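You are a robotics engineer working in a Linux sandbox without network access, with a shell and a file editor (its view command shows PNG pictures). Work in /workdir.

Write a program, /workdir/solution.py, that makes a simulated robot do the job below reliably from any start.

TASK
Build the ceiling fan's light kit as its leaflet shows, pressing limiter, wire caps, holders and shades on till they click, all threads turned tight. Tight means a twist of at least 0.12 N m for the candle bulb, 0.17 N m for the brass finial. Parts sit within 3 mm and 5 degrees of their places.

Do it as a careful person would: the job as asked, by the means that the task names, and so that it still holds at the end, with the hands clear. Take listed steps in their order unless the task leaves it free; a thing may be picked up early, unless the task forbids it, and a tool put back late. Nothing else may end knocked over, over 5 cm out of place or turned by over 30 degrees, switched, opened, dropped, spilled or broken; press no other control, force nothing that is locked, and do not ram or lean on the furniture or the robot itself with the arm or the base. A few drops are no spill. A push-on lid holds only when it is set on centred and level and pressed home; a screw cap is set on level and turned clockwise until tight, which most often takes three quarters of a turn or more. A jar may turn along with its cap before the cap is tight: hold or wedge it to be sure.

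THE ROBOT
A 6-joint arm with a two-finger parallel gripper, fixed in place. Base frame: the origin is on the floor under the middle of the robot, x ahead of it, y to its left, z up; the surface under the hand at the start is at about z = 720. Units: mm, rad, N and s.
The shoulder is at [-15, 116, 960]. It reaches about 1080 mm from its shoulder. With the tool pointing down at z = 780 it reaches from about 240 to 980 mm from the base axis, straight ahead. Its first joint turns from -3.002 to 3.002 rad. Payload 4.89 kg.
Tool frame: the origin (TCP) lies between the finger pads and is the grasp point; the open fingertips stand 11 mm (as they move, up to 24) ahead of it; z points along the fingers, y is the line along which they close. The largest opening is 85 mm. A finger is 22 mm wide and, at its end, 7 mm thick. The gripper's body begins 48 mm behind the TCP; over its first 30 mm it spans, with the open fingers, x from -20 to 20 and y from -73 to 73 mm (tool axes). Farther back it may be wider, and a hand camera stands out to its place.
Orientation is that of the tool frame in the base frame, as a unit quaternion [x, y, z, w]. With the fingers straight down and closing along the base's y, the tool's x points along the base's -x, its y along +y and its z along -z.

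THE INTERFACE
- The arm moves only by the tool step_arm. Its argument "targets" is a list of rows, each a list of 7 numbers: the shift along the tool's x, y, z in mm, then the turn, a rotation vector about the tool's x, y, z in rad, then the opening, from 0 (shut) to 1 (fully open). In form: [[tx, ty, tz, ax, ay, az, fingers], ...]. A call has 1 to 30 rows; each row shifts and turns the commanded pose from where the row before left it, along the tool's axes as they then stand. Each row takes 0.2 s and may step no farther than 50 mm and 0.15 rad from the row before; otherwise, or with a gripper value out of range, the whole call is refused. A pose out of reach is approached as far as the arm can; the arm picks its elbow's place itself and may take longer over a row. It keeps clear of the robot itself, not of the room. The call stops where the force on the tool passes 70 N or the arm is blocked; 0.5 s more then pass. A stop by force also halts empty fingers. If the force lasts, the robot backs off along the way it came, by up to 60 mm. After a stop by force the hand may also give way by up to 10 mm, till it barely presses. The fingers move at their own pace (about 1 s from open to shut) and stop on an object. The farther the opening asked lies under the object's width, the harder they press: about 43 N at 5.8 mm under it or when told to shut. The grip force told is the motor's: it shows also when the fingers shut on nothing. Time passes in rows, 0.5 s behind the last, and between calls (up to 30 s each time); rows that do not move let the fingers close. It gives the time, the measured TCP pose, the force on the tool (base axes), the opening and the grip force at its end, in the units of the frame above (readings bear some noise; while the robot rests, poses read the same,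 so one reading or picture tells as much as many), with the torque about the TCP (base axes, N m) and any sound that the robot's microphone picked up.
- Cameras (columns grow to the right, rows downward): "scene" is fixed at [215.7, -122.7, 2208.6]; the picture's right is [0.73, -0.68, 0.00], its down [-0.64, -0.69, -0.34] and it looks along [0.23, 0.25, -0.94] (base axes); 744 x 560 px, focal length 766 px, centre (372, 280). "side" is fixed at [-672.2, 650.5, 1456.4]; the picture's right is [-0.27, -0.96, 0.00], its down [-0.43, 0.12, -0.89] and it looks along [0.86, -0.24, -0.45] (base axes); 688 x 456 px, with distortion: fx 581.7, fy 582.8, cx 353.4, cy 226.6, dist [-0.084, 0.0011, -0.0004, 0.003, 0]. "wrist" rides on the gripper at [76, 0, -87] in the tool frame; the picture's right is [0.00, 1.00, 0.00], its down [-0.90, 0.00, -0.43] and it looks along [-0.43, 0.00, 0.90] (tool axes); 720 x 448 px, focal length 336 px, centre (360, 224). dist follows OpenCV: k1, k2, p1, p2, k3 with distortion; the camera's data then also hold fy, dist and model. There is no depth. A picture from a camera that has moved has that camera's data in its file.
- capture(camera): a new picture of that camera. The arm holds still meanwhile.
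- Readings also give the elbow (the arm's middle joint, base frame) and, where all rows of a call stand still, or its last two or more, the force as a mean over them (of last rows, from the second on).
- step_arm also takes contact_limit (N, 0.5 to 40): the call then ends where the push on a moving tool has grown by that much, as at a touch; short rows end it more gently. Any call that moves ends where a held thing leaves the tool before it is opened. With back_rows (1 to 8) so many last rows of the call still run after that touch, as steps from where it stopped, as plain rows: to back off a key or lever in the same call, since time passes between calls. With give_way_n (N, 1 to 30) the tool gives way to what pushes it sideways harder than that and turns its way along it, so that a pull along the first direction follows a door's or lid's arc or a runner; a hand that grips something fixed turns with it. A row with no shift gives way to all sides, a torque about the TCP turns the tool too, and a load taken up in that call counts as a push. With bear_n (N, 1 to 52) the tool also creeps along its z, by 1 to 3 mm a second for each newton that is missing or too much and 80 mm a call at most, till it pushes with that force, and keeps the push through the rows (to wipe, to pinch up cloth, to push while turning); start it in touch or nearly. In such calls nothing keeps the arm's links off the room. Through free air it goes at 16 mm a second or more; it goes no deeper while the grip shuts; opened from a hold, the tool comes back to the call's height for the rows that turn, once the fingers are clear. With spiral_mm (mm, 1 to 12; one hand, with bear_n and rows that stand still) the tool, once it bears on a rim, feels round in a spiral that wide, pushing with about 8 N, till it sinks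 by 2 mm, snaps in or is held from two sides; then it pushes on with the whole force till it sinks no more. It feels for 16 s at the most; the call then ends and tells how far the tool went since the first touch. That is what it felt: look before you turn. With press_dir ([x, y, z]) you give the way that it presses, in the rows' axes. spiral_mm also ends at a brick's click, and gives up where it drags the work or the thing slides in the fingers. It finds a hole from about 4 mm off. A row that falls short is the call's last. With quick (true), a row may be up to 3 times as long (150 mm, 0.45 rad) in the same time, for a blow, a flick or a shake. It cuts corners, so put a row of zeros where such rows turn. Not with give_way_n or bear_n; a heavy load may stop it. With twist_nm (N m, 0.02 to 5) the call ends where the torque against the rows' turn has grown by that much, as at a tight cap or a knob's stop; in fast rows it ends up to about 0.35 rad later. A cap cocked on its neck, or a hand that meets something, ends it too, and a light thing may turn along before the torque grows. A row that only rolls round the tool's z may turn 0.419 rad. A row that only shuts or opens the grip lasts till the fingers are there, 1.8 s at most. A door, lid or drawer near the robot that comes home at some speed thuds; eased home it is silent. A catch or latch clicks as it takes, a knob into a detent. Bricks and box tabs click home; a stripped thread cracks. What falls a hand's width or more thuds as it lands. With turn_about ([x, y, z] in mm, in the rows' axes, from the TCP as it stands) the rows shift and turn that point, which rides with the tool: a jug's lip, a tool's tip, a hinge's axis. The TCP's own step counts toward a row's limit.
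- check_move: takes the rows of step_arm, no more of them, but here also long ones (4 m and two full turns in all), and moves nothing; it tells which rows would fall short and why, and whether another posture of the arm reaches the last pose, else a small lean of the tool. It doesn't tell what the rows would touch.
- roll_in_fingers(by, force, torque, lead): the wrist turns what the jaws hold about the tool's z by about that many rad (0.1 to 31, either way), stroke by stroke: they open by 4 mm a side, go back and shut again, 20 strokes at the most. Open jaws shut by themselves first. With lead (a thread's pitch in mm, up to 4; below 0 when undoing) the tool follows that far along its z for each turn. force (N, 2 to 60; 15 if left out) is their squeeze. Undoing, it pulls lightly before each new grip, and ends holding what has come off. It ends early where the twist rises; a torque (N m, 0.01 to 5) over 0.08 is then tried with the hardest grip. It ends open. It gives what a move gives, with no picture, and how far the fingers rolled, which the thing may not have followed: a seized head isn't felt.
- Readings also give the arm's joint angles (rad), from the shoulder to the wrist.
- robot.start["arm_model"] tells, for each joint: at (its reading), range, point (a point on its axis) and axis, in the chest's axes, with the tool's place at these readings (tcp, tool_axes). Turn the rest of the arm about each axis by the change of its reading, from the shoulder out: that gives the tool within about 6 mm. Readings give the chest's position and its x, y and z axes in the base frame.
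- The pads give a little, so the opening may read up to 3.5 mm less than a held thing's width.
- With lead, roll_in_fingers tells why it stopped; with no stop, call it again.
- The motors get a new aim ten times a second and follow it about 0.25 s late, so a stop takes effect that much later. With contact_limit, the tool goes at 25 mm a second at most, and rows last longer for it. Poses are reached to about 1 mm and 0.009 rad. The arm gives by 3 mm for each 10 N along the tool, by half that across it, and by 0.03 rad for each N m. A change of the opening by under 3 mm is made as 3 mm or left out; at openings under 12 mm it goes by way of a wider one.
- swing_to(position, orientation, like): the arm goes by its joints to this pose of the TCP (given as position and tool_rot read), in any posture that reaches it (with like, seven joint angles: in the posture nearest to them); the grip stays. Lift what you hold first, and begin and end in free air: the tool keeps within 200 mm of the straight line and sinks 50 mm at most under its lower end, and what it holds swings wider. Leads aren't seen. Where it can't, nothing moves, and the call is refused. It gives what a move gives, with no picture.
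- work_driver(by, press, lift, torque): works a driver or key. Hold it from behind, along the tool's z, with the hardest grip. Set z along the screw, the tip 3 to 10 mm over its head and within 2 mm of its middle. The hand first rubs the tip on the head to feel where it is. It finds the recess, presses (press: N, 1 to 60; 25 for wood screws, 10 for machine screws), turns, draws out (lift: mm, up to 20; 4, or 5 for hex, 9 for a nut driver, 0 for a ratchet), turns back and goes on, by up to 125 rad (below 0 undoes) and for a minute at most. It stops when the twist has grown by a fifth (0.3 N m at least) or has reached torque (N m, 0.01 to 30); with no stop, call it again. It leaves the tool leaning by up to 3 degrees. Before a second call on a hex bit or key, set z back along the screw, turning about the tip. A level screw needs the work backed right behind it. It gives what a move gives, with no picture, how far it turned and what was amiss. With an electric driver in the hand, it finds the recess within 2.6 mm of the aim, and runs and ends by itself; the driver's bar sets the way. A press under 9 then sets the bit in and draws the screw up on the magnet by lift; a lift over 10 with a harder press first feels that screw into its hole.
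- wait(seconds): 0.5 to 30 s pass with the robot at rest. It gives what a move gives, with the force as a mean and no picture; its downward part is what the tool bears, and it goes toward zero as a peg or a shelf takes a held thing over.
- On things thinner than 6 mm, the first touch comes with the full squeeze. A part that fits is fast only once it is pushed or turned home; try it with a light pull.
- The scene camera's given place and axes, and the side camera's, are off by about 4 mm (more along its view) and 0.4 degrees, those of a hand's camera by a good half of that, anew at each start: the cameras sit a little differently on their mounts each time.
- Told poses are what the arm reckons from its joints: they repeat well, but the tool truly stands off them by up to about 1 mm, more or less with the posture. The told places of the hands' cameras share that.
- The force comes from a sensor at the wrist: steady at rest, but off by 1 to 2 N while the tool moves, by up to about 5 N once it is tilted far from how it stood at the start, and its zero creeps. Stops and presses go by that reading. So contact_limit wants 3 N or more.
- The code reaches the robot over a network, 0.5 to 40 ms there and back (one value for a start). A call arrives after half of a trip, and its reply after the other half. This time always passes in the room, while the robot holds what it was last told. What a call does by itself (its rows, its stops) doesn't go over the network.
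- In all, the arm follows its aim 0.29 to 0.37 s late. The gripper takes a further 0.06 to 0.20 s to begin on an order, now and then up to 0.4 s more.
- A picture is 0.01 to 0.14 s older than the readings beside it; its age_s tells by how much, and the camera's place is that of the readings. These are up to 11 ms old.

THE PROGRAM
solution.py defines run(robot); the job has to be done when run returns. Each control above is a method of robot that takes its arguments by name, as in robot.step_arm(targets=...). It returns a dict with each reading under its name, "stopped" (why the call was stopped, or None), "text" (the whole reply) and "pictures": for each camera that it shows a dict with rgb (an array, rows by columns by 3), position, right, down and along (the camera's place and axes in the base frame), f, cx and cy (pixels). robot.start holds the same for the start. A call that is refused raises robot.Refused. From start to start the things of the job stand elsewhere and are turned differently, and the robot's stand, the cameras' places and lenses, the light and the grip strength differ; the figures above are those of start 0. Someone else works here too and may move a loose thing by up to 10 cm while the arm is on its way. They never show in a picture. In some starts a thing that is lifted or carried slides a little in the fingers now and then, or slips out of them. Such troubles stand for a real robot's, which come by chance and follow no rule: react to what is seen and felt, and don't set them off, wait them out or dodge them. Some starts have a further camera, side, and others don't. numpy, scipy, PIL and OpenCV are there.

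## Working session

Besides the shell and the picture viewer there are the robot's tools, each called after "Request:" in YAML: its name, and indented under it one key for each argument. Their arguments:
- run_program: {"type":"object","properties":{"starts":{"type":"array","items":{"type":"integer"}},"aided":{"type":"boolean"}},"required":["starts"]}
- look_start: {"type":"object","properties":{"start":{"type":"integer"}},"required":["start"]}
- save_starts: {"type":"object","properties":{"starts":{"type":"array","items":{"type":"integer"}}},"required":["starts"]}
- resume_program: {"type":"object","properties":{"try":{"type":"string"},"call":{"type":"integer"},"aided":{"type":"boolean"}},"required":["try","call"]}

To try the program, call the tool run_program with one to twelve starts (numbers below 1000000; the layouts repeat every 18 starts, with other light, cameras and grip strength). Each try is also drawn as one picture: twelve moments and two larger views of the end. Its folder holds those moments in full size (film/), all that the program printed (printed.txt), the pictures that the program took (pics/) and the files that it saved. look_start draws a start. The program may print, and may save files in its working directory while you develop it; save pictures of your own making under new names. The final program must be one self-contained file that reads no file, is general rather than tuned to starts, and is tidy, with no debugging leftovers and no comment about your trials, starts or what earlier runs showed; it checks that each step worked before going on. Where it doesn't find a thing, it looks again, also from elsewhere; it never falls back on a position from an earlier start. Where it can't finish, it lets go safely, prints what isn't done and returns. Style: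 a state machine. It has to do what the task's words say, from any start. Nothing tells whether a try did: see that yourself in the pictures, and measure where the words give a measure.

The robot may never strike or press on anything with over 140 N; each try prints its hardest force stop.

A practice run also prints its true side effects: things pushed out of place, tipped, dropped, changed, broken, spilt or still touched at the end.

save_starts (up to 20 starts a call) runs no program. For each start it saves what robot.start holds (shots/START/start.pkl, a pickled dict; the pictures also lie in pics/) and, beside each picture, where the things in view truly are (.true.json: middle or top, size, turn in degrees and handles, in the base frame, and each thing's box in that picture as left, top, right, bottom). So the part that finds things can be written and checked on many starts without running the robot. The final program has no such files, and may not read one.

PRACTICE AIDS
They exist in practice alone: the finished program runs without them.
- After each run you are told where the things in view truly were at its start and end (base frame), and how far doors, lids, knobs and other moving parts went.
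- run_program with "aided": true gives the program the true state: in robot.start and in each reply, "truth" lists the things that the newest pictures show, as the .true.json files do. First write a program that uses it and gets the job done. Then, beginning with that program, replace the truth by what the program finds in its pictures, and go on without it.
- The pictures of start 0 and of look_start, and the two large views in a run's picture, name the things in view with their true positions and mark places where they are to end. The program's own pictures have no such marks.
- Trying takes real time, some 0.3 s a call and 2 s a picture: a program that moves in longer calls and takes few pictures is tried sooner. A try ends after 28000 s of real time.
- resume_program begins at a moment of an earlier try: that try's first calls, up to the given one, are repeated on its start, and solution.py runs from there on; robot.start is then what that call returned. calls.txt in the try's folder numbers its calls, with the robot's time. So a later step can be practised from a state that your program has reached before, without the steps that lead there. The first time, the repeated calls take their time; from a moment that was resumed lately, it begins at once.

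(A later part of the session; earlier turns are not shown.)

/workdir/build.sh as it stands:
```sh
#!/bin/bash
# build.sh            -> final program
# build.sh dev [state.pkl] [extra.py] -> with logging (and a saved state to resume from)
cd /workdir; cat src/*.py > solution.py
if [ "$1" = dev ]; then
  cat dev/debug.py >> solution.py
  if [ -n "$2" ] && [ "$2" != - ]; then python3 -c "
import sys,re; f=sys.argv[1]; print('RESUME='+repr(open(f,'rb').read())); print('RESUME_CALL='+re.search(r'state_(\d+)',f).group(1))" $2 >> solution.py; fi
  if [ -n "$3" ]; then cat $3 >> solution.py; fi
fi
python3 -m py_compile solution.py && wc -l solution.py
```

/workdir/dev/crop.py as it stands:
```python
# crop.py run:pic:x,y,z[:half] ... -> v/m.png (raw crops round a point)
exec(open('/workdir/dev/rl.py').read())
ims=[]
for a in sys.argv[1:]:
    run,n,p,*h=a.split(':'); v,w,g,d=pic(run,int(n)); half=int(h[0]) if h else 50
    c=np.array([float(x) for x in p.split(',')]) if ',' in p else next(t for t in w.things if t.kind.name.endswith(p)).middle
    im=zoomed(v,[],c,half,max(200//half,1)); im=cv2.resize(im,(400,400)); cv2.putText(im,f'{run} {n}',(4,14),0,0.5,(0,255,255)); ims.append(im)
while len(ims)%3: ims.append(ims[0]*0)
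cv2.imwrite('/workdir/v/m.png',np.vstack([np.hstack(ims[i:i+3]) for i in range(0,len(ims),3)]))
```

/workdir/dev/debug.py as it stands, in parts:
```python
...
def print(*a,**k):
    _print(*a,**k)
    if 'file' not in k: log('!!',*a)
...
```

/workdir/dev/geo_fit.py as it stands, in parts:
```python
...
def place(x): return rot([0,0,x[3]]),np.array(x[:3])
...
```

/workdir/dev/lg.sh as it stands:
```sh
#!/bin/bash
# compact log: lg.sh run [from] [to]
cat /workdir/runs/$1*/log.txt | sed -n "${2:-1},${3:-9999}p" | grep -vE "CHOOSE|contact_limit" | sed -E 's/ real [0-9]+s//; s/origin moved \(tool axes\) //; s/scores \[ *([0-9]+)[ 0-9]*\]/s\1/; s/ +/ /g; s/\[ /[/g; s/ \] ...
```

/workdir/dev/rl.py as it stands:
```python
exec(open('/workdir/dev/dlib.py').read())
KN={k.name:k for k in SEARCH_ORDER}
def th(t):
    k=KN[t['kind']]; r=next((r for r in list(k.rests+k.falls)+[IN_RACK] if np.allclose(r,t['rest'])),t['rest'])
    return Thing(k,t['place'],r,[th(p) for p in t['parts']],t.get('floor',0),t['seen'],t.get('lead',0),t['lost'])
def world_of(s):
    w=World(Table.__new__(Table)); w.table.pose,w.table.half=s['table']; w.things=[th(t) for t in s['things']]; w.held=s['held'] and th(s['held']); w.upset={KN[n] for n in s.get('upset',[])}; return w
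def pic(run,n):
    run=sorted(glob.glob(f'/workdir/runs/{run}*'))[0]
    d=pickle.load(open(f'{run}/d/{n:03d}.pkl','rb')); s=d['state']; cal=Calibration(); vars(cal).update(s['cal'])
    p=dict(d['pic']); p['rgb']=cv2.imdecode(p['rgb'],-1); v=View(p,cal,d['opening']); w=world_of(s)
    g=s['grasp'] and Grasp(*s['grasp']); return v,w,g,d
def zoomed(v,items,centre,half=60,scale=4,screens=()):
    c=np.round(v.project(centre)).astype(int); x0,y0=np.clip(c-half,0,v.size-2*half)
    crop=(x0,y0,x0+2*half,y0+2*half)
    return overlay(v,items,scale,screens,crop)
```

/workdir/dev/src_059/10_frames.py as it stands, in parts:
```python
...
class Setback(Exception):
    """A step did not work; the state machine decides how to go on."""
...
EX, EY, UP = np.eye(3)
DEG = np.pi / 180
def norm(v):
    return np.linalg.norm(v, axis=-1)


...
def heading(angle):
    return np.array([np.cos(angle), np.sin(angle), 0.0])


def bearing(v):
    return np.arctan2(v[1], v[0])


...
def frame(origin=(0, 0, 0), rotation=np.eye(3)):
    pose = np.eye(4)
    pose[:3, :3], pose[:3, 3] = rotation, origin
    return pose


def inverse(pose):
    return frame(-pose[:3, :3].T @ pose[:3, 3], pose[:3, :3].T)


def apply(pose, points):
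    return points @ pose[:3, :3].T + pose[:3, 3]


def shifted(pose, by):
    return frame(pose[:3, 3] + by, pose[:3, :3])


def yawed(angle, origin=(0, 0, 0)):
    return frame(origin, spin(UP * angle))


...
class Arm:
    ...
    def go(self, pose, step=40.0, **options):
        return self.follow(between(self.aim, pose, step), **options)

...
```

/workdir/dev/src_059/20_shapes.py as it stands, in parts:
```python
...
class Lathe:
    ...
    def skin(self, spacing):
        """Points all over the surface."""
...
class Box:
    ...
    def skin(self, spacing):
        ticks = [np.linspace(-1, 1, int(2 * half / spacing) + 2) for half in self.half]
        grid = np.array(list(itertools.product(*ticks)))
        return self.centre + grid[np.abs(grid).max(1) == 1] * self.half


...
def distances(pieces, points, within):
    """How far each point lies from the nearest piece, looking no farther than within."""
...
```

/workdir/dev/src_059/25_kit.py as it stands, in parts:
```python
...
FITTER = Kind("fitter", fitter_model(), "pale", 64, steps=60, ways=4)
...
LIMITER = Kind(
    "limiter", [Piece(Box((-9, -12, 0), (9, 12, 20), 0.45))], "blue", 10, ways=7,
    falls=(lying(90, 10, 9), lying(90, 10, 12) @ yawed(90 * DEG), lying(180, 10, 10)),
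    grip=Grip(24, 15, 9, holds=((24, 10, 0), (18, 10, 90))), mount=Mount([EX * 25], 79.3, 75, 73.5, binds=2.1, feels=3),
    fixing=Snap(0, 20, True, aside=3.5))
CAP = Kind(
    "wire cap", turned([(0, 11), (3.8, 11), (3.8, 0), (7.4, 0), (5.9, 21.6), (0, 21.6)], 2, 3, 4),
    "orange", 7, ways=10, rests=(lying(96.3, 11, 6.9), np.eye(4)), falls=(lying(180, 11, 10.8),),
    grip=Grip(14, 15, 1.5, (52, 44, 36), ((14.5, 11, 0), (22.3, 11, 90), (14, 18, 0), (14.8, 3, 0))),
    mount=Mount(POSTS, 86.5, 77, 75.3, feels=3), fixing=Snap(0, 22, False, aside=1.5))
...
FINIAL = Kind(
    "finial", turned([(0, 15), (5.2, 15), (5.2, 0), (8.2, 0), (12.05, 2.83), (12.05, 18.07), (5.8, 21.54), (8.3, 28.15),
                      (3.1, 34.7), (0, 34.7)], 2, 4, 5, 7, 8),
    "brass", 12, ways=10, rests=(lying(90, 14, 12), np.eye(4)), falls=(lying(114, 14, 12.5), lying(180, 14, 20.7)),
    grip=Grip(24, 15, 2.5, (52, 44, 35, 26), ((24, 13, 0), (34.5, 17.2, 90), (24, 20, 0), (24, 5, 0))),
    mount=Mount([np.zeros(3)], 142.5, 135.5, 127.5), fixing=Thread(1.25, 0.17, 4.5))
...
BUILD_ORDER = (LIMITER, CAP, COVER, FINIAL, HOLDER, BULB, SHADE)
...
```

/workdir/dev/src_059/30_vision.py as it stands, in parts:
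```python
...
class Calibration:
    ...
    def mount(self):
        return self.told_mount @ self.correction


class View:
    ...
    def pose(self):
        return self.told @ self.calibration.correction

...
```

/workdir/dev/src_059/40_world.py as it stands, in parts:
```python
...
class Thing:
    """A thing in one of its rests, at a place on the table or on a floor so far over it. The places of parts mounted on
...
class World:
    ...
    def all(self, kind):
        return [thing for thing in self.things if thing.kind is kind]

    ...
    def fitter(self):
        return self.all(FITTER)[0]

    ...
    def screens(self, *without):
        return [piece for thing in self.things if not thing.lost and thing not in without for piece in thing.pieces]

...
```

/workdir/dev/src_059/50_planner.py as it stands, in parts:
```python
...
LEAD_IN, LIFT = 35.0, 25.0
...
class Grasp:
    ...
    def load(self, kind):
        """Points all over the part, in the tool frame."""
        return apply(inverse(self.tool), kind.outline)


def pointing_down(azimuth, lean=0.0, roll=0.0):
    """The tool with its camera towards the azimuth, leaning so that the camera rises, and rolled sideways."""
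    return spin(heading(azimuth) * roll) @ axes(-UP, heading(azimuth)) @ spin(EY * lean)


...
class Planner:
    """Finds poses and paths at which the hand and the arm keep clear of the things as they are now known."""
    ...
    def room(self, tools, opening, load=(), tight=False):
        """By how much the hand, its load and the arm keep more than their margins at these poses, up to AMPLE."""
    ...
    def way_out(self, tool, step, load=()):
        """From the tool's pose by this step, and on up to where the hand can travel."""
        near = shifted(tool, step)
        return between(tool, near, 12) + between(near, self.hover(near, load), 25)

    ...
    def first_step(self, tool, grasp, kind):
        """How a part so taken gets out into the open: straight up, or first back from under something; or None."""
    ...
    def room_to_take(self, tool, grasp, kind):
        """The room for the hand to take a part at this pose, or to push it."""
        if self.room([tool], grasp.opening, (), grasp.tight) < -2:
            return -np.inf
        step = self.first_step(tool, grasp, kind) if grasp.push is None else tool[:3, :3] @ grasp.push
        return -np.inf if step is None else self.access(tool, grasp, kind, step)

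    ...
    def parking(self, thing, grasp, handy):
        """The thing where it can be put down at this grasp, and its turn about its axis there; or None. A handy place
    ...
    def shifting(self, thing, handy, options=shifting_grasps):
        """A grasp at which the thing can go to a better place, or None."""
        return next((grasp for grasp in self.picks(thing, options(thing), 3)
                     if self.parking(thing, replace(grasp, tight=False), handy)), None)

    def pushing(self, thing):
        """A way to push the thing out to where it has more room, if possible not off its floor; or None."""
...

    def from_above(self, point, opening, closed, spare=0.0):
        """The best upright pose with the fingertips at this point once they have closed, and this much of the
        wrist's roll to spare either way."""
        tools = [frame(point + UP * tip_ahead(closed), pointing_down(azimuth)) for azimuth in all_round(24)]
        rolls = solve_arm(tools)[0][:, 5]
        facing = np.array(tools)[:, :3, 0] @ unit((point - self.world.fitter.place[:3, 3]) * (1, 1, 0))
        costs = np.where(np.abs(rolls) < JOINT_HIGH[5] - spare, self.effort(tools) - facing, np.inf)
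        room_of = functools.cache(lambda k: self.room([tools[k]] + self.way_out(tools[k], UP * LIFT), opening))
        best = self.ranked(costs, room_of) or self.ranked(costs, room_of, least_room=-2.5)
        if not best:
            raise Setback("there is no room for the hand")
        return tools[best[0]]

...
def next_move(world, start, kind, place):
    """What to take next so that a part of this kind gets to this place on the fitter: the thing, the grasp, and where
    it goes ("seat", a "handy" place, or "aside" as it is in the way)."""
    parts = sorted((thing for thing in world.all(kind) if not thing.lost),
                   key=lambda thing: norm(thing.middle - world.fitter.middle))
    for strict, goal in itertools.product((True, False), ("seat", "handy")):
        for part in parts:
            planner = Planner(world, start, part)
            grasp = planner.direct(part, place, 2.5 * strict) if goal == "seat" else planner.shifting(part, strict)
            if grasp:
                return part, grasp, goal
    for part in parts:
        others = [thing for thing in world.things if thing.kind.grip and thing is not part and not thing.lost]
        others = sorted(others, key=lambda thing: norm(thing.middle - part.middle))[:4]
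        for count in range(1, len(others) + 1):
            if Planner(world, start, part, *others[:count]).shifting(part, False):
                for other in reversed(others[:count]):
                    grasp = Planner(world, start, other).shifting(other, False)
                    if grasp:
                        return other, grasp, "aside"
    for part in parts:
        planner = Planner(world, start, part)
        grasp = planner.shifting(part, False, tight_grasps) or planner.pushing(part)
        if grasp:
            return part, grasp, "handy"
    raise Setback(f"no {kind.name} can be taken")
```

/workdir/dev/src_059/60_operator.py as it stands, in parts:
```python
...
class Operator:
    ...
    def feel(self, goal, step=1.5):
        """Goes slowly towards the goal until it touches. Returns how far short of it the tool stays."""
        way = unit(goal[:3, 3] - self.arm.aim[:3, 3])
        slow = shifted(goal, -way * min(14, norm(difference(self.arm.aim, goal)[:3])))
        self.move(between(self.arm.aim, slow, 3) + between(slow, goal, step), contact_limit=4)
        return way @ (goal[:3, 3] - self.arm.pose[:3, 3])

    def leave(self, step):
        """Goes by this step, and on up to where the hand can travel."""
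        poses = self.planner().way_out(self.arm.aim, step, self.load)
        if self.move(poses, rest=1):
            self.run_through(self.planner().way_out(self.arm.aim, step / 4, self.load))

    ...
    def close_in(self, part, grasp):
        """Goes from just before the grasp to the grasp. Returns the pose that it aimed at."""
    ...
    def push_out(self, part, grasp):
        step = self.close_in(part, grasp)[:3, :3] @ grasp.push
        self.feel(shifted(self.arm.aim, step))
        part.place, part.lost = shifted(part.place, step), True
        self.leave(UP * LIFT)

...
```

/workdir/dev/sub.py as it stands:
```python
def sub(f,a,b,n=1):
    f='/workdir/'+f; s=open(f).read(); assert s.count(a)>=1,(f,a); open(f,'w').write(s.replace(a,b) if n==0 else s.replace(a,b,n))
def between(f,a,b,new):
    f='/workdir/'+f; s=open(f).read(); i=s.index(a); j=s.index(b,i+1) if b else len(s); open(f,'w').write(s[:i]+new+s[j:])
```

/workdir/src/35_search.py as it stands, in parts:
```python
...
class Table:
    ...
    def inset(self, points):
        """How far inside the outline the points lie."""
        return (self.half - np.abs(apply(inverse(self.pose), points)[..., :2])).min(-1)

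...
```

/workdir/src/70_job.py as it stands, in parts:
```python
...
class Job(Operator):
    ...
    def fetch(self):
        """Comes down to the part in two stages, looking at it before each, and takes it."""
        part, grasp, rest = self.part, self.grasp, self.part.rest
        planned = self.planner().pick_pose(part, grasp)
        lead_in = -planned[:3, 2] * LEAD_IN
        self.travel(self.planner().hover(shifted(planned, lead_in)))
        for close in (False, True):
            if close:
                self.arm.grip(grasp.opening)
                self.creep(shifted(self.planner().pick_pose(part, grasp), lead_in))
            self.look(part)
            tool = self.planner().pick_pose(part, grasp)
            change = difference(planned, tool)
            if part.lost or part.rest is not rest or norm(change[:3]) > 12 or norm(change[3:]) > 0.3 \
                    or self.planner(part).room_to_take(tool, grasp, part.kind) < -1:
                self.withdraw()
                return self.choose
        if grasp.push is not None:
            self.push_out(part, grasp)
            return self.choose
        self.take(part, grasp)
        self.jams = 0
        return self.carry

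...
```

```bash
cd /workdir && cat src/60_operator.py
```

```text
# -------------------------------------------------------------------------------------------- operator

GRIPPED = (0.3, 0.3, 0.3, 0.008, 0.005, 0.015)
SLID = (0.3, 0.5, 3, 0.03, 0.005, 0.015)
SWUNG = (1, 0.3, 3, 0.01, 0.04, 0.03)
PINCHED = (3, 1.5, 3, 0.06, 0.08, 0.05)
ON_SEAT = (0.5, 0.5, 2, 0.03, 0.03, 0.1)
PRESS_FORCES = (24, 32, 39, 45, 50)
SEAT_SEARCH = ((0, 0), (2.6, 0), (-2.6, 0), (5.2, 0), (-5.2, 0), (0, 1.8), (0, -1.8))


class Operator:
    """Looks, moves, and handles parts; every move is checked, and raises a Setback if it did not work."""

    def __init__(self, robot):
        self.robot, self.arm, self.calibration = robot, Arm(robot), Calibration()
        self.calibration.note(self.arm.pose, robot.start["pictures"]["wrist"])
        self.world = World(Table(View(robot.start["pictures"]["scene"])))
        self.grasp = self.taken = self.dropped = None

    def planner(self, *without):
        return Planner(self.world, self.arm.aim, *without)

    @property
    def load(self):
        return self.grasp.load(self.world.held.kind) if self.world.held else ()

    # ---- looking

    def picture(self):
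        picture = self.robot.capture(camera="wrist")["pictures"]["wrist"]
        self.calibration.note(self.arm.pose, picture)
        view = View(picture, self.calibration, self.arm.opening)
        if self.world.held:
            self.measure_grasp(view)
            view.hand += placed(self.world.held.kind.pieces, view.tool @ inverse(self.grasp.tool))
        return view

    def look(self, wanted=None):
        return self.world.review(self.picture(), wanted)

    def look_at_fitter(self):
        patch = self.look(self.world.fitter)
        if self.world.fitter.lost:
            raise Setback("the fitter is not where it was")
        return patch

    def measure_grasp(self, view):
        """Finds how the part sits between the fingers: as it was taken, unless the picture shows that it has slid.
        The camera cannot tell whether a part that it sees from the side has swung."""
        part, tool = self.world.held, view.tool
        pieces = placed(part.kind.pieces, inverse(self.taken.tool))
        down = unit(-tool[2, :3] * (1, 0, 1))
        along = tool[:3, :3] @ axes(down, np.cross(EY, down))
        pads = placed(finger_model(self.arm.opening - 2.5), tool)
        firm, loose = (PINCHED, PINCHED) if part.kind is SHADE else (GRIPPED, SWUNG if part.upright else SLID)
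        still = fit_pose([view], pieces, tool, firm, pads, (3, 2, 1.5, 1.5), along)
        starts = [tool @ frame(down * slide, spin(EY * swing))
                  for slide in (range(0, 17, 2) if part.kind is SHADE else (0, 4, 8))
                  for swing in ((0, -0.15, 0.15) if part.upright else (0,))]
        slid = max((fit_pose([view], pieces, start, loose, pads, along=along) for start in starts), key=score_of)
        points = self.taken.load(part.kind)
        pixels = norm(view.project(apply(slid.pose, points)) - view.project(apply(tool, points))).mean()
        moved = pixels > (2.4 if part.kind in (LIMITER, CAP) else 4)
        needed = max(still.score + 0.15, LEAST_SCORE if slid.count > 100 else 0.45)
        best = slid if moved and slid.score > needed and slid.count > 20 else still
        if best.score > LEAST_SCORE:
            self.grasp = Grasp(self.taken.tool @ inverse(best.pose) @ tool, self.taken.width)
        if best is slid:
            self.taken = self.grasp

    def go_to_look(self, target, distance, angles):
        """Takes the camera to where it sees the target; tells whether it can get to such a place."""
        tool = self.planner().lookout(target, distance, angles, self.calibration.mount, self.load)
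        return tool is not None and self.try_travel(tool)

    # ---- moving

    def move(self, poses, rest=0, **options):
        """Follows the poses, and tells whether they were cut short by a touch."""
        stopped = self.arm.follow(poses, rest, **options)
        if self.world.held:
            if stopped:
                self.arm.follow([], rest=3)
            if self.arm.opening < max(self.grasp.width - 6, 1):
                self.give_up_load()
                raise Setback("the part slipped out of the fingers")
        return bool(stopped)

    def give_up_load(self):
        part = self.dropped = self.world.held
        self.world.held = None
        part.place, part.floor, part.lost = self.world.table.level(self.arm.pose), 0.0, True
        self.world.things.append(part)
        self.world.upset.add(part.kind)

    def run_through(self, poses, rest=1):
        def astray():
            return norm(difference(self.arm.pose, poses[-1])[:3]) > 4

        stopped = poses and self.move(poses, rest)
        if poses and not stopped and astray():
            stopped = self.move(between(self.arm.aim, poses[-1], 10), rest=3)
        if poses and (stopped or astray()):
            raise Setback("the arm did not get where it was sent")

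    def try_travel(self, goal):
        """Goes to the goal over all that is in the way; tells whether there is a path to it."""
        if not self.world.held:
            self.arm.width = FULL_OPENING
        path = self.planner().path(goal, self.grasp.width if self.world.held else FULL_OPENING, self.load)
        self.run_through(path)
        return path is not None

    def travel(self, goal):
        if not self.try_travel(goal):
            raise Setback("no free path was found")

    def creep(self, goal):
        """Goes straight to the goal, feeling for anything in the way."""
        if self.move(between(self.arm.aim, goal, 10, 0.05), rest=1, contact_limit=6):
            raise Setback("something is in the way of the hand")

    def feel(self, goal, step=1.5):
        """Goes slowly towards the goal until it touches. Returns how far short of it the tool stays."""
        way = unit(goal[:3, 3] - self.arm.aim[:3, 3])
        slow = shifted(goal, -way * min(14, norm(difference(self.arm.aim, goal)[:3])))
        self.move(between(self.arm.aim, slow, 3) + between(slow, goal, step), contact_limit=4)
        return way @ (goal[:3, 3] - self.arm.pose[:3, 3])

    def leave(self, step):
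        """Goes by this step, and on up to where the hand can travel."""
        poses = self.planner().way_out(self.arm.aim, step, self.load)
        if self.move(poses, rest=1):
            self.run_through(self.planner().way_out(self.arm.aim, step / 4, self.load))

    def bear_down(self, force):
        """Pushes down with this force. Returns the pose that the tool comes to."""
        down = -self.arm.pose[2, :3]
        self.move([], rest=5, bear_n=force, press_dir=[float(value) for value in down])
        self.arm.aim = shifted(self.arm.pose, -UP * force * (0.15 + 0.15 * down[2] ** 2))
        return self.arm.pose

    def ease_off(self):
        """Stays where the tool is, but without pushing."""
        self.move(between(self.arm.aim, self.arm.pose, 5))

    # ---- handling

    def close_in(self, part, grasp):
        """Goes from just before the grasp to the grasp. Returns the pose that it aimed at."""
        tool = self.planner().pick_pose(part, grasp)
        self.arm.go(shifted(tool, -tool[:3, 2] * LEAD_IN))
        if self.feel(tool, step=2.5) > 3.5:
            raise Setback(f"the fingers met something over the {part.kind.name}")
        if self.arm.reading["stopped"]:
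            self.arm.go(shifted(self.arm.aim, UP * 1.2))
        return tool

    def push_out(self, part, grasp):
        step = self.close_in(part, grasp)[:3, :3] @ grasp.push
        self.feel(shifted(self.arm.aim, step))
        part.place, part.lost = shifted(part.place, step), True
        self.leave(UP * LIFT)

    def take(self, part, grasp):
        """Grips the part and lifts it."""
        tool = self.close_in(part, grasp)
        self.arm.grip(0)
        if not grasp.width - 4.5 < self.arm.opening < grasp.width + 3:
            self.arm.grip(grasp.opening)
            raise Setback(f"the fingers did not close on the {part.kind.name}")
        miss = difference(np.eye(4), inverse(tool) @ self.arm.pose) * (1, 0, 1, 0, 1, 0)
        self.grasp = self.taken = Grasp(grasp.tool @ nudged(np.eye(4), miss), grasp.width)
        self.world.things.remove(part)
        self.world.held = part
        step = self.planner().first_step(tool, grasp, part.kind)
        self.leave(UP * LIFT if step is None else step)

    def sink(self, at_rest, mount):
        """Lowers the part until it is borne. Returns how far over this pose the tool then is."""
        for _ in range(3):
            height = self.feel(shifted(at_rest, -UP * 7)) - 7
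            if not mount.binds <= height < mount.entry - mount.rest + 4:
                break
            sunk = height - (self.bear_down(11)[2, 3] - at_rest[2, 3])
            self.ease_off()
            if sunk < 2.5:
                return height - sunk
        return height

    def lower(self, at_rest, mount):
        """Lowers the part into its seat, to this pose of the tool. Where it meets the rim, it is lifted and tried a
        little to the side. Tells whether it went in."""
        across, depth, rim = at_rest[:3, 1], mount.entry - mount.rest, 0.0
        for x, y in (shift for shift in SEAT_SEARCH if norm(shift) < mount.feels):
            goal = shifted(at_rest, np.cross(across, UP) * x + across * y)
            if x or y:
                self.run_through([shifted(self.arm.aim, UP * 4), shifted(goal, UP * (depth + 4))])
            height = self.sink(goal, mount)
            if height < max(mount.binds, rim - 0.85 * depth):
                return height > -5
            if abs(height - depth) > 4:
                break
            rim = max(rim, height)
        return False

    def release(self):
        self.world.held = None
        self.arm.grip(self.grasp.opening)
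        self.leave(-self.arm.aim[:3, 2] * LEAD_IN)

    def press(self, clicks, lowest):
        """Pushes down harder and harder until there have been more than so many clicks, but not on below this height
        of the tool. Tells whether there were."""
        for force in PRESS_FORCES:
            if self.arm.clicks <= clicks and self.arm.pose[2, 3] > lowest:
                self.bear_down(force)
        self.ease_off()
        return self.arm.clicks > clicks

    def run_in(self, thread, turns):
        """Screws the part between the fingers on until it bears, and tells whether it did within so many turns."""
        left, rolled = 2 * np.pi * turns, np.inf
        while min(left, rolled) > 0.5:
            reading = self.robot.roll_in_fingers(by=min(left, 4 * np.pi), force=15, torque=0.08, lead=thread.pitch)
            self.arm.take(reading, True)
            self.arm.width = self.arm.opening
            if "twist" in (reading["stopped"] or ""):
                return True
            rolled = abs(reading["fingers rolled"])
            left -= rolled
        return False

    def tighten(self, thread):
        """Turns on in small steps until the twist is well over what is asked, and tells whether it got there. The hand
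        bears down meanwhile, so that the fitter does not turn along."""
        zero, twists = self.robot.wait(seconds=0.5)["wrist_torque"][2], [0.0]
        self.arm.grip(0)
        self.bear_down(15)
        for _ in range(22):
            self.move([self.arm.aim @ yawed(0.03)])
            twists.append((self.arm.reading["wrist_torque"][2] - zero) / thread.torque)
            if min(twists[-2:]) > 1.45 or min(twists[-5:]) > 1.25 or sum(twist > 1 for twist in twists) > 11:
                break
        self.ease_off()
        return sorted(twists)[-2] > 1.15
```

```bash
cd /workdir && W=150 dev/lg.sh 062_start500009 | grep -E "plan wire|other|NEW"; W=150 dev/lg.sh 062_start59 | grep -E "plan wire"; W=150 dev/lg.sh 049_start41 | grep -E "plan wire"; python3 dev/crop.py 062_start500009:9:532,381,727:70 062_start500009:10:532,381,727:70 062_start500009:11:532,381,727:70 062_start500009:30:532,381,727:70 062_start500009:33:532,381,727:70 062_start500009:35:532,381,727:70; cat > dev/t73.py <<'E'
exec(open('/workdir/dev/rl.py').read())
for run,ns in (('062_start500009',(17,25,35)),('062_start59',(17,30))):
  for n in ns:
    v,w,g,d=pic(run,n); F=w.fitter.place
    print(run,n,F[:3,3],bearing(F[:3,0])/DEG,[(apply(inverse(F),t.middle),round(bearing((inverse(F)@t.place)[:3,0])/DEG),round(t.seen_from)) for t in w.all(CAP)])
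E
python3 dev/t73.py
```

```text
c77 p20 plan wire cap [438.4 400.9 727.3] handy tilt 96 w 14 lean 0
c86 p22 plan wire cap [415.5 450.8 728.] handy tilt 96 w 14 lean 0
c108 p25 plan wire cap [377.4 729.3 727.3] seat tilt 96 w 14 lean 36
c83 p21 plan wire cap [437.5 401.5 727.3] handy tilt 96 w 14 lean 0
c108 p24 plan wire cap [386.6 720.6 727.2] seat tilt 96 w 14 lean 36
c154 p31 plan wire cap [414.6 450.6 727.2] handy tilt 96 w 14 lean 0
c177 p34 plan wire cap [386.6 720.6 727.2] seat tilt 96 w 14 lean 36
c78 p20 plan wire cap [438.7 400.1 727.3] handy w 14 lean 0
c103 p23 plan wire cap [374.6 730.4 727.3] seat w 14 lean 36
c145 p30 plan wire cap [415.6 450.4 728.1] handy w 14 lean 0
c168 p33 plan wire cap [374.7 730.5 727.3] seat w 14 lean 36
062_start500009 17 [548.36 280.82 720.64] 57.013648425073605 [(array([ 69.67, 203.52,   6.92]), 75, 423), (array([ 40.98, 157.55,   7.03]), -127, 404)]
062_start500009 25 [548.15 280.4  720.13] 57.002141541537426 [(array([78.79, 67.93,  7.21]), 161, 299)]
062_start500009 35 [548.34 282.58 720.16] 57.159522699840565 [(array([77.03, 66.7 ,  7.34]), 161, 299)]
062_start59 17 [547.39 281.36 720.33] 57.011351727993194 [(array([ 69.68, 203.82,   6.7 ]), 75, 432), (array([ 41.03, 157.88,   6.81]), -128, 398)]
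062_start59 30 [547.36 281.67 720.37] 57.037056139642175 [(array([ 69.51, 203.29,   6.82]), 74, 256)]
```

View /workdir/v/m.png

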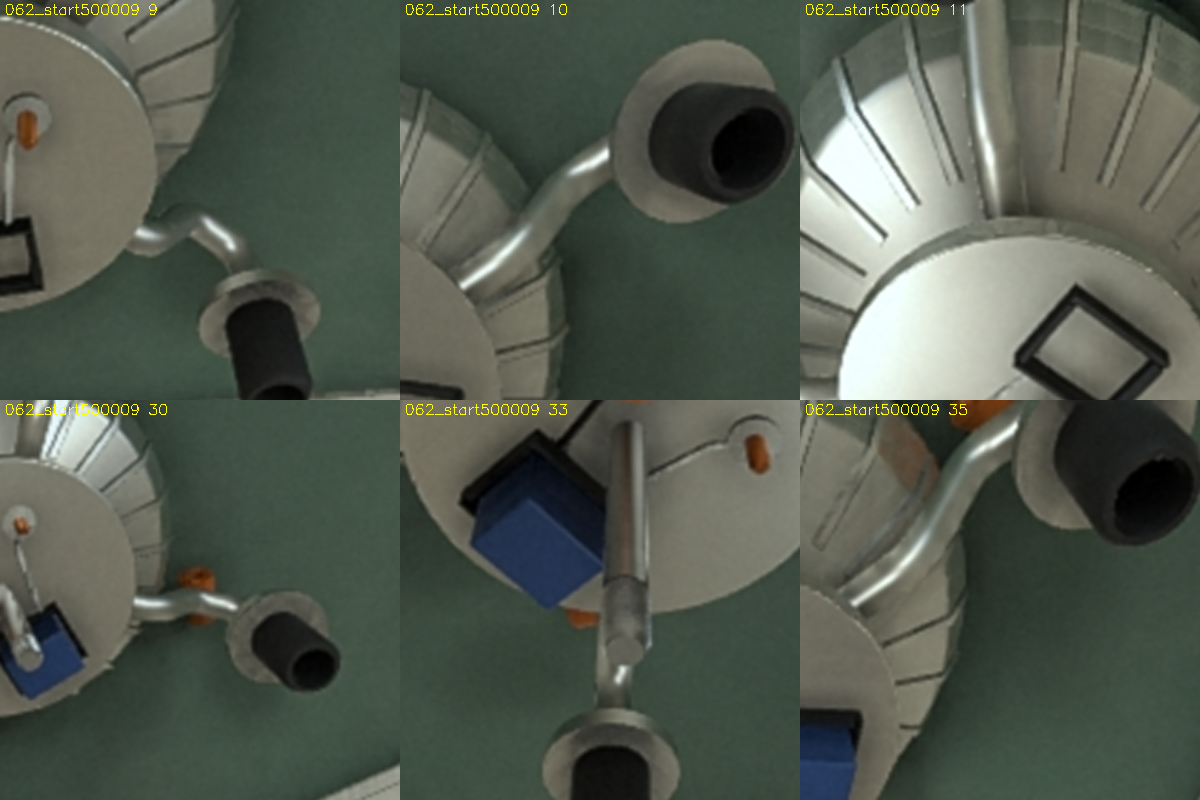

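```bash
cd /workdir && cat dev/mc2.py; cat > dev/t73.py <<'E'
exec(open('/workdir/dev/rl.py').read())
v,w,g,d=pic('062_start500009',35); F=w.fitter.place; start=d['state']['aim']
cap=w.all(CAP)[0]
for t in sorted(w.things,key=lambda t:norm(t.middle-cap.middle))[:7]: print(t.kind.name,t.middle,round(norm(t.middle-cap.middle)))
others=sorted([t for t in w.things if t is not cap and t.kind is not FITTER],key=lambda t:norm(t.middle-cap.middle))
for k in (0,1,2,3,4,len(others)):
    t0=time.time(); p=Planner(w,start,cap,*others[:k])
    print(k,bool(p.shifting(cap,False)),bool(p.shifting(cap,False,tight_grasps)),time.time()-t0,bool(p.pushing(cap)),time.time()-t0)
E
python3 dev/t73.py
```

```text
# Monte Carlo: cap lying on the plate
exec(open('/workdir/dev/rl.py').read())
L=pickle.load(open('dev/layouts.pkl','rb')); HOME=frame((400,350,1050),pointing_down(np.pi)); np.set_printoptions(precision=0)
for seed in range(*map(int,sys.argv[1:3])):
    rng=np.random.default_rng(seed); s=rng.choice(sorted(L)); w=world_of(L[s]); F=w.fitter
    w.things=[t for t in w.things if t.kind not in (CAP,LIMITER)]; F.parts.append(Thing(LIMITER,frame((25,0,73.5))))
    if seed%2: F.parts.append(Thing(CAP,frame(POSTS[seed//2%2]+UP*75.3)))
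    while 1:
        q=np.r_[rng.uniform(-45,15),rng.uniform(-45,45),73.5]; t=Thing(CAP,F.place@yawed(rng.uniform(0,7),q),CAP.rests[0],floor=73.5)
        if norm(q[:2])<43 and distances(F.pieces,skin(t.pieces,2)+UP*1.2,3).min()>0: break
    w.things.append(t); t0=time.time()
    try: p,g,goal=next_move(w,HOME,CAP,POSTS[1-seed//2%2]); msg='aside' if goal=='aside' else f'push {norm(g.push):.0f}' if g.push is not None else 'tight' if g.tight else goal
    except Setback: msg='FAIL'
    print(seed,q[:2],msg,'%.0fs'%(time.time()-t0),flush=True)
wire cap [534.07 383.48 727.29] 0
fitter [548.29 282.72 791.41] 120
shade [363.72 535.87 767.93] 232
shade [300.74 322.08 768.07] 245
leaflet [669.49 557.21 847.41] 251
bulb [732.45 200.86 737.81] 270
holder [379.13 154.69 730.18] 276
0 False False 1.0141823291778564 False 43.60776162147522
1 False False 0.9137725830078125 False 42.775840759277344
2 False False 0.9792137145996094 False 45.96539115905762
3 True True 1.1123313903808594 True 6.677455186843872
4 True True 1.106492519378662 True 6.624554634094238
16 True True 0.920229434967041 True 5.879947662353516
```

```bash
cd /workdir && python3 -c "
import cv2
im=cv2.imread('runs/062_start500009/film.png'); cv2.imwrite('v/m.png',im[600:])"
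```

```text
(no output)
```

View /workdir/v/m.png

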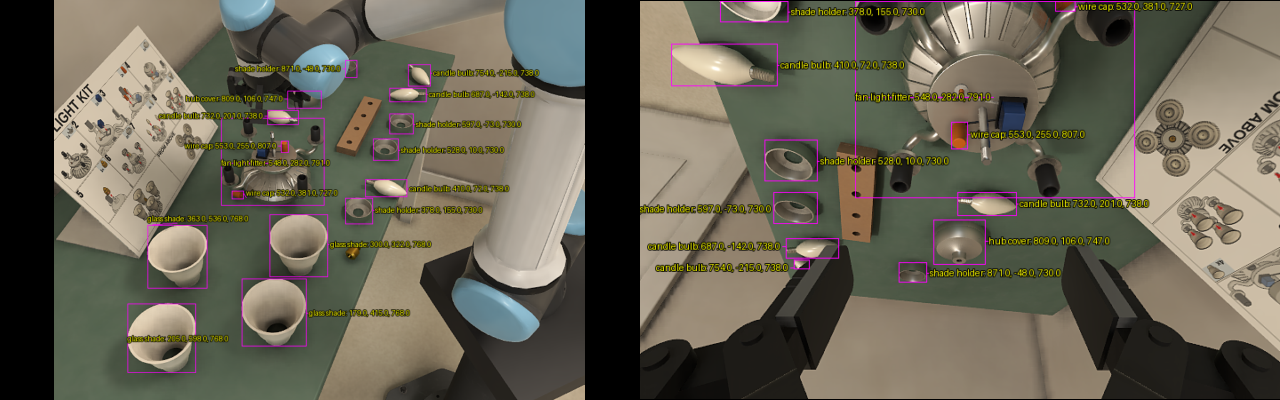

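```bash
cd /workdir && cat dev/mc.py; sed -n '/^JOINT_LOW\|^SHOULDER/,/^class Arm/p' src/10_frames.py
```

```text
# Monte Carlo: move one part by 50..100 mm, can it still be taken?
exec(open('/workdir/dev/rl.py').read())
L=pickle.load(open('dev/layouts.pkl','rb')); HOME=frame((400,350,1050),pointing_down(np.pi))
def case(seed,tight=False):
    rng=np.random.default_rng(seed); s=rng.choice(sorted(L)); w=world_of(L[s])
    kind=rng.choice([k for k in BUILD_ORDER for _ in range(k.count)]); t=rng.choice(w.all(kind))
    for o in list(w.things):
        if o.kind in BUILD_ORDER and (BUILD_ORDER.index(o.kind)<BUILD_ORDER.index(kind) or o.kind is kind and o is not t):
            w.things.remove(o)
    for k in BUILD_ORDER[:BUILD_ORDER.index(kind)+1]:
        for p in k.mount.places[:-1 if k is kind else None]: w.fitter.parts.append(Thing(k,frame(p+UP*k.mount.home)))
    old=t.place
    if t.rest is IN_RACK: return None
    for _ in range(200):
        t.place=shifted(old@yawed(rng.uniform(-.6,.6)),heading(rng.uniform(0,7))*rng.uniform(50,100))
        pts=skin(t.pieces,3); gap=distances(w.screens(t),pts,80).min()
        if gap>6 and w.table.inset(pts).min()>10 and (gap<30 or not tight): return s,w,t,gap
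if __name__=='__main__':
    a,b=map(int,sys.argv[1:3]); n=bad=0
    for seed in (range(a,b) if len(sys.argv)<5 else map(int,sys.argv[4:])):
        c=case(seed,len(sys.argv)>3 and sys.argv[3]=='t')
        if not c: continue
        s,w,t,gap=c; n+=1; t0=time.time()
        near=min((o for o in w.things if o is not t),key=lambda o:distances(o.pieces,skin(t.pieces,3),200).min())
        try: p,g,goal=next_move(w,HOME,t.kind,t.kind.mount.places[-1]); msg='aside '+p.kind.name if goal=='aside' else f'push {g.push}' if g.push is not None else 'tight' if g.tight else None
        except Setback: bad+=1; msg='FAIL'
        if msg or time.time()-t0>20: print(seed,'layout',s,t.kind.name,msg,'gap',round(gap),near.kind.name,'r',round(norm(t.middle[:2]-SHOULDER[:2])),'%.0fs'%(time.time()-t0),flush=True)
    print(n,'cases',bad,'bad')
SHOULDER = np.array([60.0, 0.0, 960.0])
UPPER_ARM, FOREARM, SIDE_STEP, WRIST, HAND = 425.0, 392.0, 134.0, 100.0, 242.1
NEAREST = 280.0
JOINT_LOW = np.array([-2.9, -0.25, 0.16, 0.6, 0.35, -2.98])
JOINT_HIGH = np.array([2.9, 1.9, 2.8, 4.25, 2.35, 2.98])


def arm_plane(swing):
    """The outward and the sideward direction of the arm at this angle of its first joint."""
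    zero = np.zeros_like(swing)
    return np.stack([np.cos(swing), np.sin(swing), zero], -1), np.stack([-np.sin(swing), np.cos(swing), zero], -1)


def pitched(out, angle):
    return np.sin(angle)[..., None] * out + np.cos(angle)[..., None] * UP


def tool_at(joints):
    swing, lift, elbow, pitch, yaw, roll = joints
    out, side = arm_plane(swing)
    link = lift + elbow - pitch + np.pi / 2
    z = pitched(out, link + np.pi / 2) * np.sin(yaw) + side * np.cos(yaw)
    back = -pitched(out, link)
    end = SHOULDER + UPPER_ARM * pitched(out, lift) + FOREARM * pitched(out, lift + elbow) + SIDE_STEP * side
    return frame(end - WRIST * back + HAND * z, axes(z, back * np.cos(roll) + np.cross(z, back) * np.sin(roll)))


def solve_arm(tools):
    """Joint angles for a stack of tool poses, whether they can be taken, and balls (centre, radius) round the links."""
    tools = np.asarray(tools)
    x, z = tools[:, :3, 0], tools[:, :3, 2]
    centre = tools[:, :3, 3] - HAND * z - SHOULDER
    radius = norm(centre[:, :2])
    swing = np.arctan2(centre[:, 1], centre[:, 0]) - np.arcsin(SIDE_STEP / np.maximum(radius, SIDE_STEP))
    out, side = arm_plane(swing)
    link = np.arctan2((z * out).sum(1), z[:, 2]) % (2 * np.pi) - np.pi / 2
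    along = pitched(out, link)
    end = centre - WRIST * along
    far, high = (end * out).sum(1), end[:, 2]
    cosine = (far ** 2 + high ** 2 - UPPER_ARM ** 2 - FOREARM ** 2) / (2 * UPPER_ARM * FOREARM)
    elbow = np.arccos(np.clip(cosine, -1, 1))
    lift = np.arctan2(far, high) - np.arctan2(FOREARM * np.sin(elbow), UPPER_ARM + FOREARM * np.cos(elbow))
    roll = np.arctan2((x * np.cross(z, -along)).sum(1), -(x * along).sum(1))
    yaw = np.arccos(np.clip((z * side).sum(1), -1, 1))
    joints = np.stack([swing, lift, elbow, lift + elbow + np.pi / 2 - link, yaw, roll], -1)
    possible = (radius > NEAREST) & ((joints > JOINT_LOW) & (joints < JOINT_HIGH)).all(1)
    knee, first = UPPER_ARM * pitched(out, lift), end - SIDE_STEP * side
    balls = [knee + (first - knee) * share for share in (0.0, 0.2, 0.4, 0.55, 0.7, 0.85)]
    balls += [knee + 138 * side] + [first + side * k for k in (-20, 25, 75)]
    balls += [end + along * k for k in (-25, 10, 50)] + [centre + z * k for k in (-25, 10, 50, 85)]
    radii = np.array([65, 52, 48, 46, 46, 46, 65] + [48] * 9 + [44], float)
    return joints, possible, np.stack(balls, 1) + SHOULDER, radii


def outward(pose):
    return unit((pose[:3, 3] - SHOULDER) * (1, 1, 0))


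FULL_OPENING = 85.0


def tip_ahead(opening):
    """How far the fingertips stand ahead of the TCP; they swing forward as they close."""
    return np.sqrt(57.3 ** 2 - (opening / 2 - 5.7) ** 2) - 32.9


# ------------------------------------------------------------------------------------------ arm driver

def tool_pose(reading):
    return frame(reading["position"], Rotation.from_quat(reading["tool_rot"]).as_matrix())


class Arm:
```

```bash
cd /workdir && cat > dev/mc3.py <<'E'
# Monte Carlo: small part near/under the fitter; follow the moves until it can be taken
exec(open('/workdir/dev/rl.py').read())
L=pickle.load(open('dev/layouts.pkl','rb')); HOME=frame((400,350,1050),pointing_down(np.pi))
def case(seed):
    rng=np.random.default_rng(seed); s=rng.choice(sorted(L)); w=world_of(L[s])
    kind=[CAP,CAP,FINIAL,LIMITER][seed%4]; t=rng.choice(w.all(kind))
    for o in list(w.things):
        if o.kind in BUILD_ORDER and (BUILD_ORDER.index(o.kind)<BUILD_ORDER.index(kind) or o.kind is kind and o is not t): w.things.remove(o)
    for k in BUILD_ORDER[:BUILD_ORDER.index(kind)+1]:
        for p in k.mount.places[:-1 if k is kind else None]: w.fitter.parts.append(Thing(k,frame(p+UP*k.mount.home)))
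    while 1:
        t.place=w.fitter.place@yawed(rng.uniform(0,7),heading(rng.uniform(0,2*np.pi))*rng.uniform(85,135))
        pts=skin(t.pieces,3)
        if distances(w.screens(t),pts,80).min()>2 and w.table.inset(pts).min()>10: return s,w,t
def follow(w,t):
    msg=[]
    for _ in range(6):
        try: p,g,goal=next_move(w,HOME,t.kind,t.kind.mount.places[-1])
        except Setback: return msg+['FAIL']
        if goal=='aside':
            pl=Planner(w,HOME,p); p.place=pl.parking(p,g,False)[0].place; msg.append('aside')
        elif g.push is not None:
            step=(p.pose@g.tool)[:3,:3]@g.push; p.place=shifted(p.place,step); msg.append(f'push{norm(step):.0f}')
        else: return msg+['tight' if g.tight else 'ok']
    return msg+['LOOP']
if __name__=='__main__':
  for seed in map(int,sys.argv[1:]):
    s,w,t=case(seed); t0=time.time(); q=apply(inverse(w.fitter.place),t.middle); side=bearing(apply(inverse(w.table.pose),t.middle)-apply(inverse(w.table.pose),w.fitter.middle))/DEG
    msg=follow(w,t)
    print(seed,'L',s,t.kind.name,'r',round(norm(q[:2])),'off arm',round(bearing(q)/DEG%90-45),'side',round(side),*msg,'%.0fs'%(time.time()-t0),flush=True)
E
python3 - <<'E'
exec(open('dev/sub.py').read())
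f='src/50_planner.py'
sub(f,'''        step = self.first_step(tool, grasp, kind) if grasp.push is None else tool[:3, :3] @ grasp.push
''','''        if grasp.push is not None:
            poses = between(tool, tool @ frame(grasp.push), 8) + self.way_out(tool, -tool[:3, 2] * LEAD_IN)
            return self.room([tool] + poses, grasp.opening, (), grasp.tight)
        step = self.first_step(tool, grasp, kind)
''')
between('src/60_operator.py','    def push_out','    def take','''    def push_out(self, part, grasp):
        """Pushes the part with the shut fingers, and backs out the same way."""
        tool = self.close_in(part, grasp)
        start, step = self.arm.aim, tool[:3, :3] @ grasp.push
        self.feel(shifted(start, step))
        part.place, part.lost = shifted(part.place, step), True
        self.arm.go(start)
        self.leave(-tool[:3, 2] * LEAD_IN)

''')
E
(timeout 570 python3 dev/mc3.py $(seq 0 59) > /tmp/a.txt 2>&1 &) ; timeout 570 python3 dev/mc3.py $(seq 60 119) > /tmp/b.txt 2>&1; sleep 3; cat /tmp/a.txt /tmp/b.txt | wc -l;  cat /tmp/a.txt /tmp/b.txt | grep -vE "[0-9] (ok|tight)"
```

```text
107
10 L 28 finial r 116 off arm 5 side -37 aside ok 2s
12 L 21 wire cap r 94 off arm 23 side 69 push45 aside ok 5s
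15 L 32 limiter r 121 off arm 8 side 164 push22 aside ok 32s
20 L 31 wire cap r 111 off arm -1 side -147 push22 aside ok 26s
24 L 12 wire cap r 110 off arm -18 side -153 aside ok 1s
33 L 31 wire cap r 98 off arm 12 side 137 FAIL 33s
44 L 24 wire cap r 133 off arm 11 side 144 aside ok 1s
90 L 24 finial r 106 off arm -37 side -174 aside ok 1s
92 L 14 wire cap r 102 off arm -9 side -122 FAIL 42s
96 L 29 wire cap r 110 off arm -28 side -163 aside ok 1s
97 L 4 wire cap r 134 off arm -38 side 1 aside ok 1s
100 L 27 wire cap r 125 off arm -10 side -145 push22 aside ok 13s
108 L 0 wire cap r 103 off arm -2 side 39 push45 aside ok 10s
119 L 14 limiter r 92 off arm -20 side 47 FAIL 40s
```

```bash
cd /workdir && cat > dev/t73.py <<'E'
__name__='x'
exec(open('/workdir/dev/mc3.py').read())
def cases():
    v,w,g,d=pic('062_start500009',35); yield 0,w,w.all(CAP)[0]
    for s in (33,92,119): yield case(s)
for s,w,cap in cases():
    others=sorted([t for t in w.things if t is not cap and t.kind.grip],key=lambda t:norm(t.middle-cap.middle))
    for k in (0,4):
        t0=time.time(); p=Planner(w,HOME,cap,*others[:k]); g=p.pushing(cap)
        print(s,k,bool(p.shifting(cap,False)),bool(p.shifting(cap,False,tight_grasps)),g and g.push,round(time.time()-t0))
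    if s==0: print(follow(w,cap))
E
python3 dev/t73.py
```

```text
0 0 False False [ 0. 22. -0.] 39
0 4 False False [ 0. 22. -0.] 38
['push22', 'tight']
31 0 False False None 30
31 4 False False [-22.52  31.82 -22.48] 6
14 0 False False None 40
14 4 False False [ -0. -45.   0.] 2
14 0 False False None 39
14 4 False False None 38
```

```bash
cd /workdir && python3 - <<'E'
exec(open('dev/sub.py').read())
f='src/50_planner.py'
between(f,'''    for part in parts:
        others = [thing''','    raise Setback(f"no {kind','''    for hemmed_in, part, count in itertools.product((False, True), parts, range(5)):
        others = [thing for thing in world.things if thing.kind.grip and thing is not part and not thing.lost]
        others = sorted(others, key=lambda thing: norm(thing.middle - part.middle))[:count]
        planner = Planner(world, start, part, *others)
        grasp = planner.freeing(part) if hemmed_in else planner.shifting(part, False)
        if grasp and not others:
            return part, grasp, "handy"
        for other in reversed(others) if grasp else ():
            grasp = Planner(world, start, other).shifting(other, False)
            if grasp:
                return other, grasp, "aside"
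''')
sub(f,'''    def from_above(''','''    def freeing(self, thing):
        """A tight grasp or a push for a thing that is hemmed in, or None."""
        return self.shifting(thing, False, tight_grasps) or self.pushing(thing)

    def from_above(''')
E
(python3 dev/mc3.py 33 92 10 > /tmp/a.txt 2>&1 &); timeout 560 python3 dev/t9.py "" $(seq 0 17) 2>&1 | cut -c1-150 | tail -20; cat /tmp/a.txt
```

```text
0 8 h- cap  cap(6,1) h- cap  cap(6,1) h-bulb h-bulb
1 8 h-iter  cap(6,1)  cap(6,1) h-nial h-lder bulb(3,1) h-bulb
2 8  cap(6,1) h- cap  cap(6,1) h-bulb
3 8 h- cap  cap(6,1) h- cap  cap(6,1) h-bulb h-bulb
4 7 h- cap  cap(6,1) h- cap  cap(6,1) h-bulb
5 7 h- cap  cap(6,1) h- cap  cap(6,1) h-bulb
6 8 h-iter  cap(6,1) h- cap  cap(6,1) h-nial h-bulb h-bulb
7 7  cap(6,1)  cap(6,1) h-bulb h-bulb h-bulb
8 8  cap(3,1) h- cap  cap(6,1) h-bulb h-bulb
9 12 h-iter h- cap  cap(6,1) h- cap  cap(6,1) h-nial h-bulb h-bulb h-bulb h-bulb
11 9 h- cap  cap(6,1) h- cap  cap(6,1) h-nial h-bulb h-bulb h-bulb
12 8 h- cap  cap(6,1) h- cap  cap(6,1) h-over h-nial h-lder h-bulb
13 10 h-iter h- cap  cap(6,1) h- cap  cap(6,1) h-bulb h-bulb
14 9 h-iter  cap(6,1)  cap(6,1) h-nial h-lder h-bulb h-bulb h-bulb
15 8  cap(6,1) h- cap  cap(6,1) h-over h-bulb h-bulb
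16 9 h- cap  cap(6,1) h- cap  cap(6,1) h-nial h-bulb h-bulb h-bulb
17 9 h- cap  cap(6,1) h- cap  cap(6,1) h-over h-nial h-lder
33 L 31 wire cap r 98 off arm 12 side 137 aside push45 ok 47s
92 L 14 wire cap r 102 off arm -9 side -122 aside push45 ok 48s
10 L 28 finial r 116 off arm 5 side -37 aside ok 2s
```

```bash
cd /workdir && cp -r src dev/src_063 && ./build.sh dev
```

```text
2421 solution.py
```

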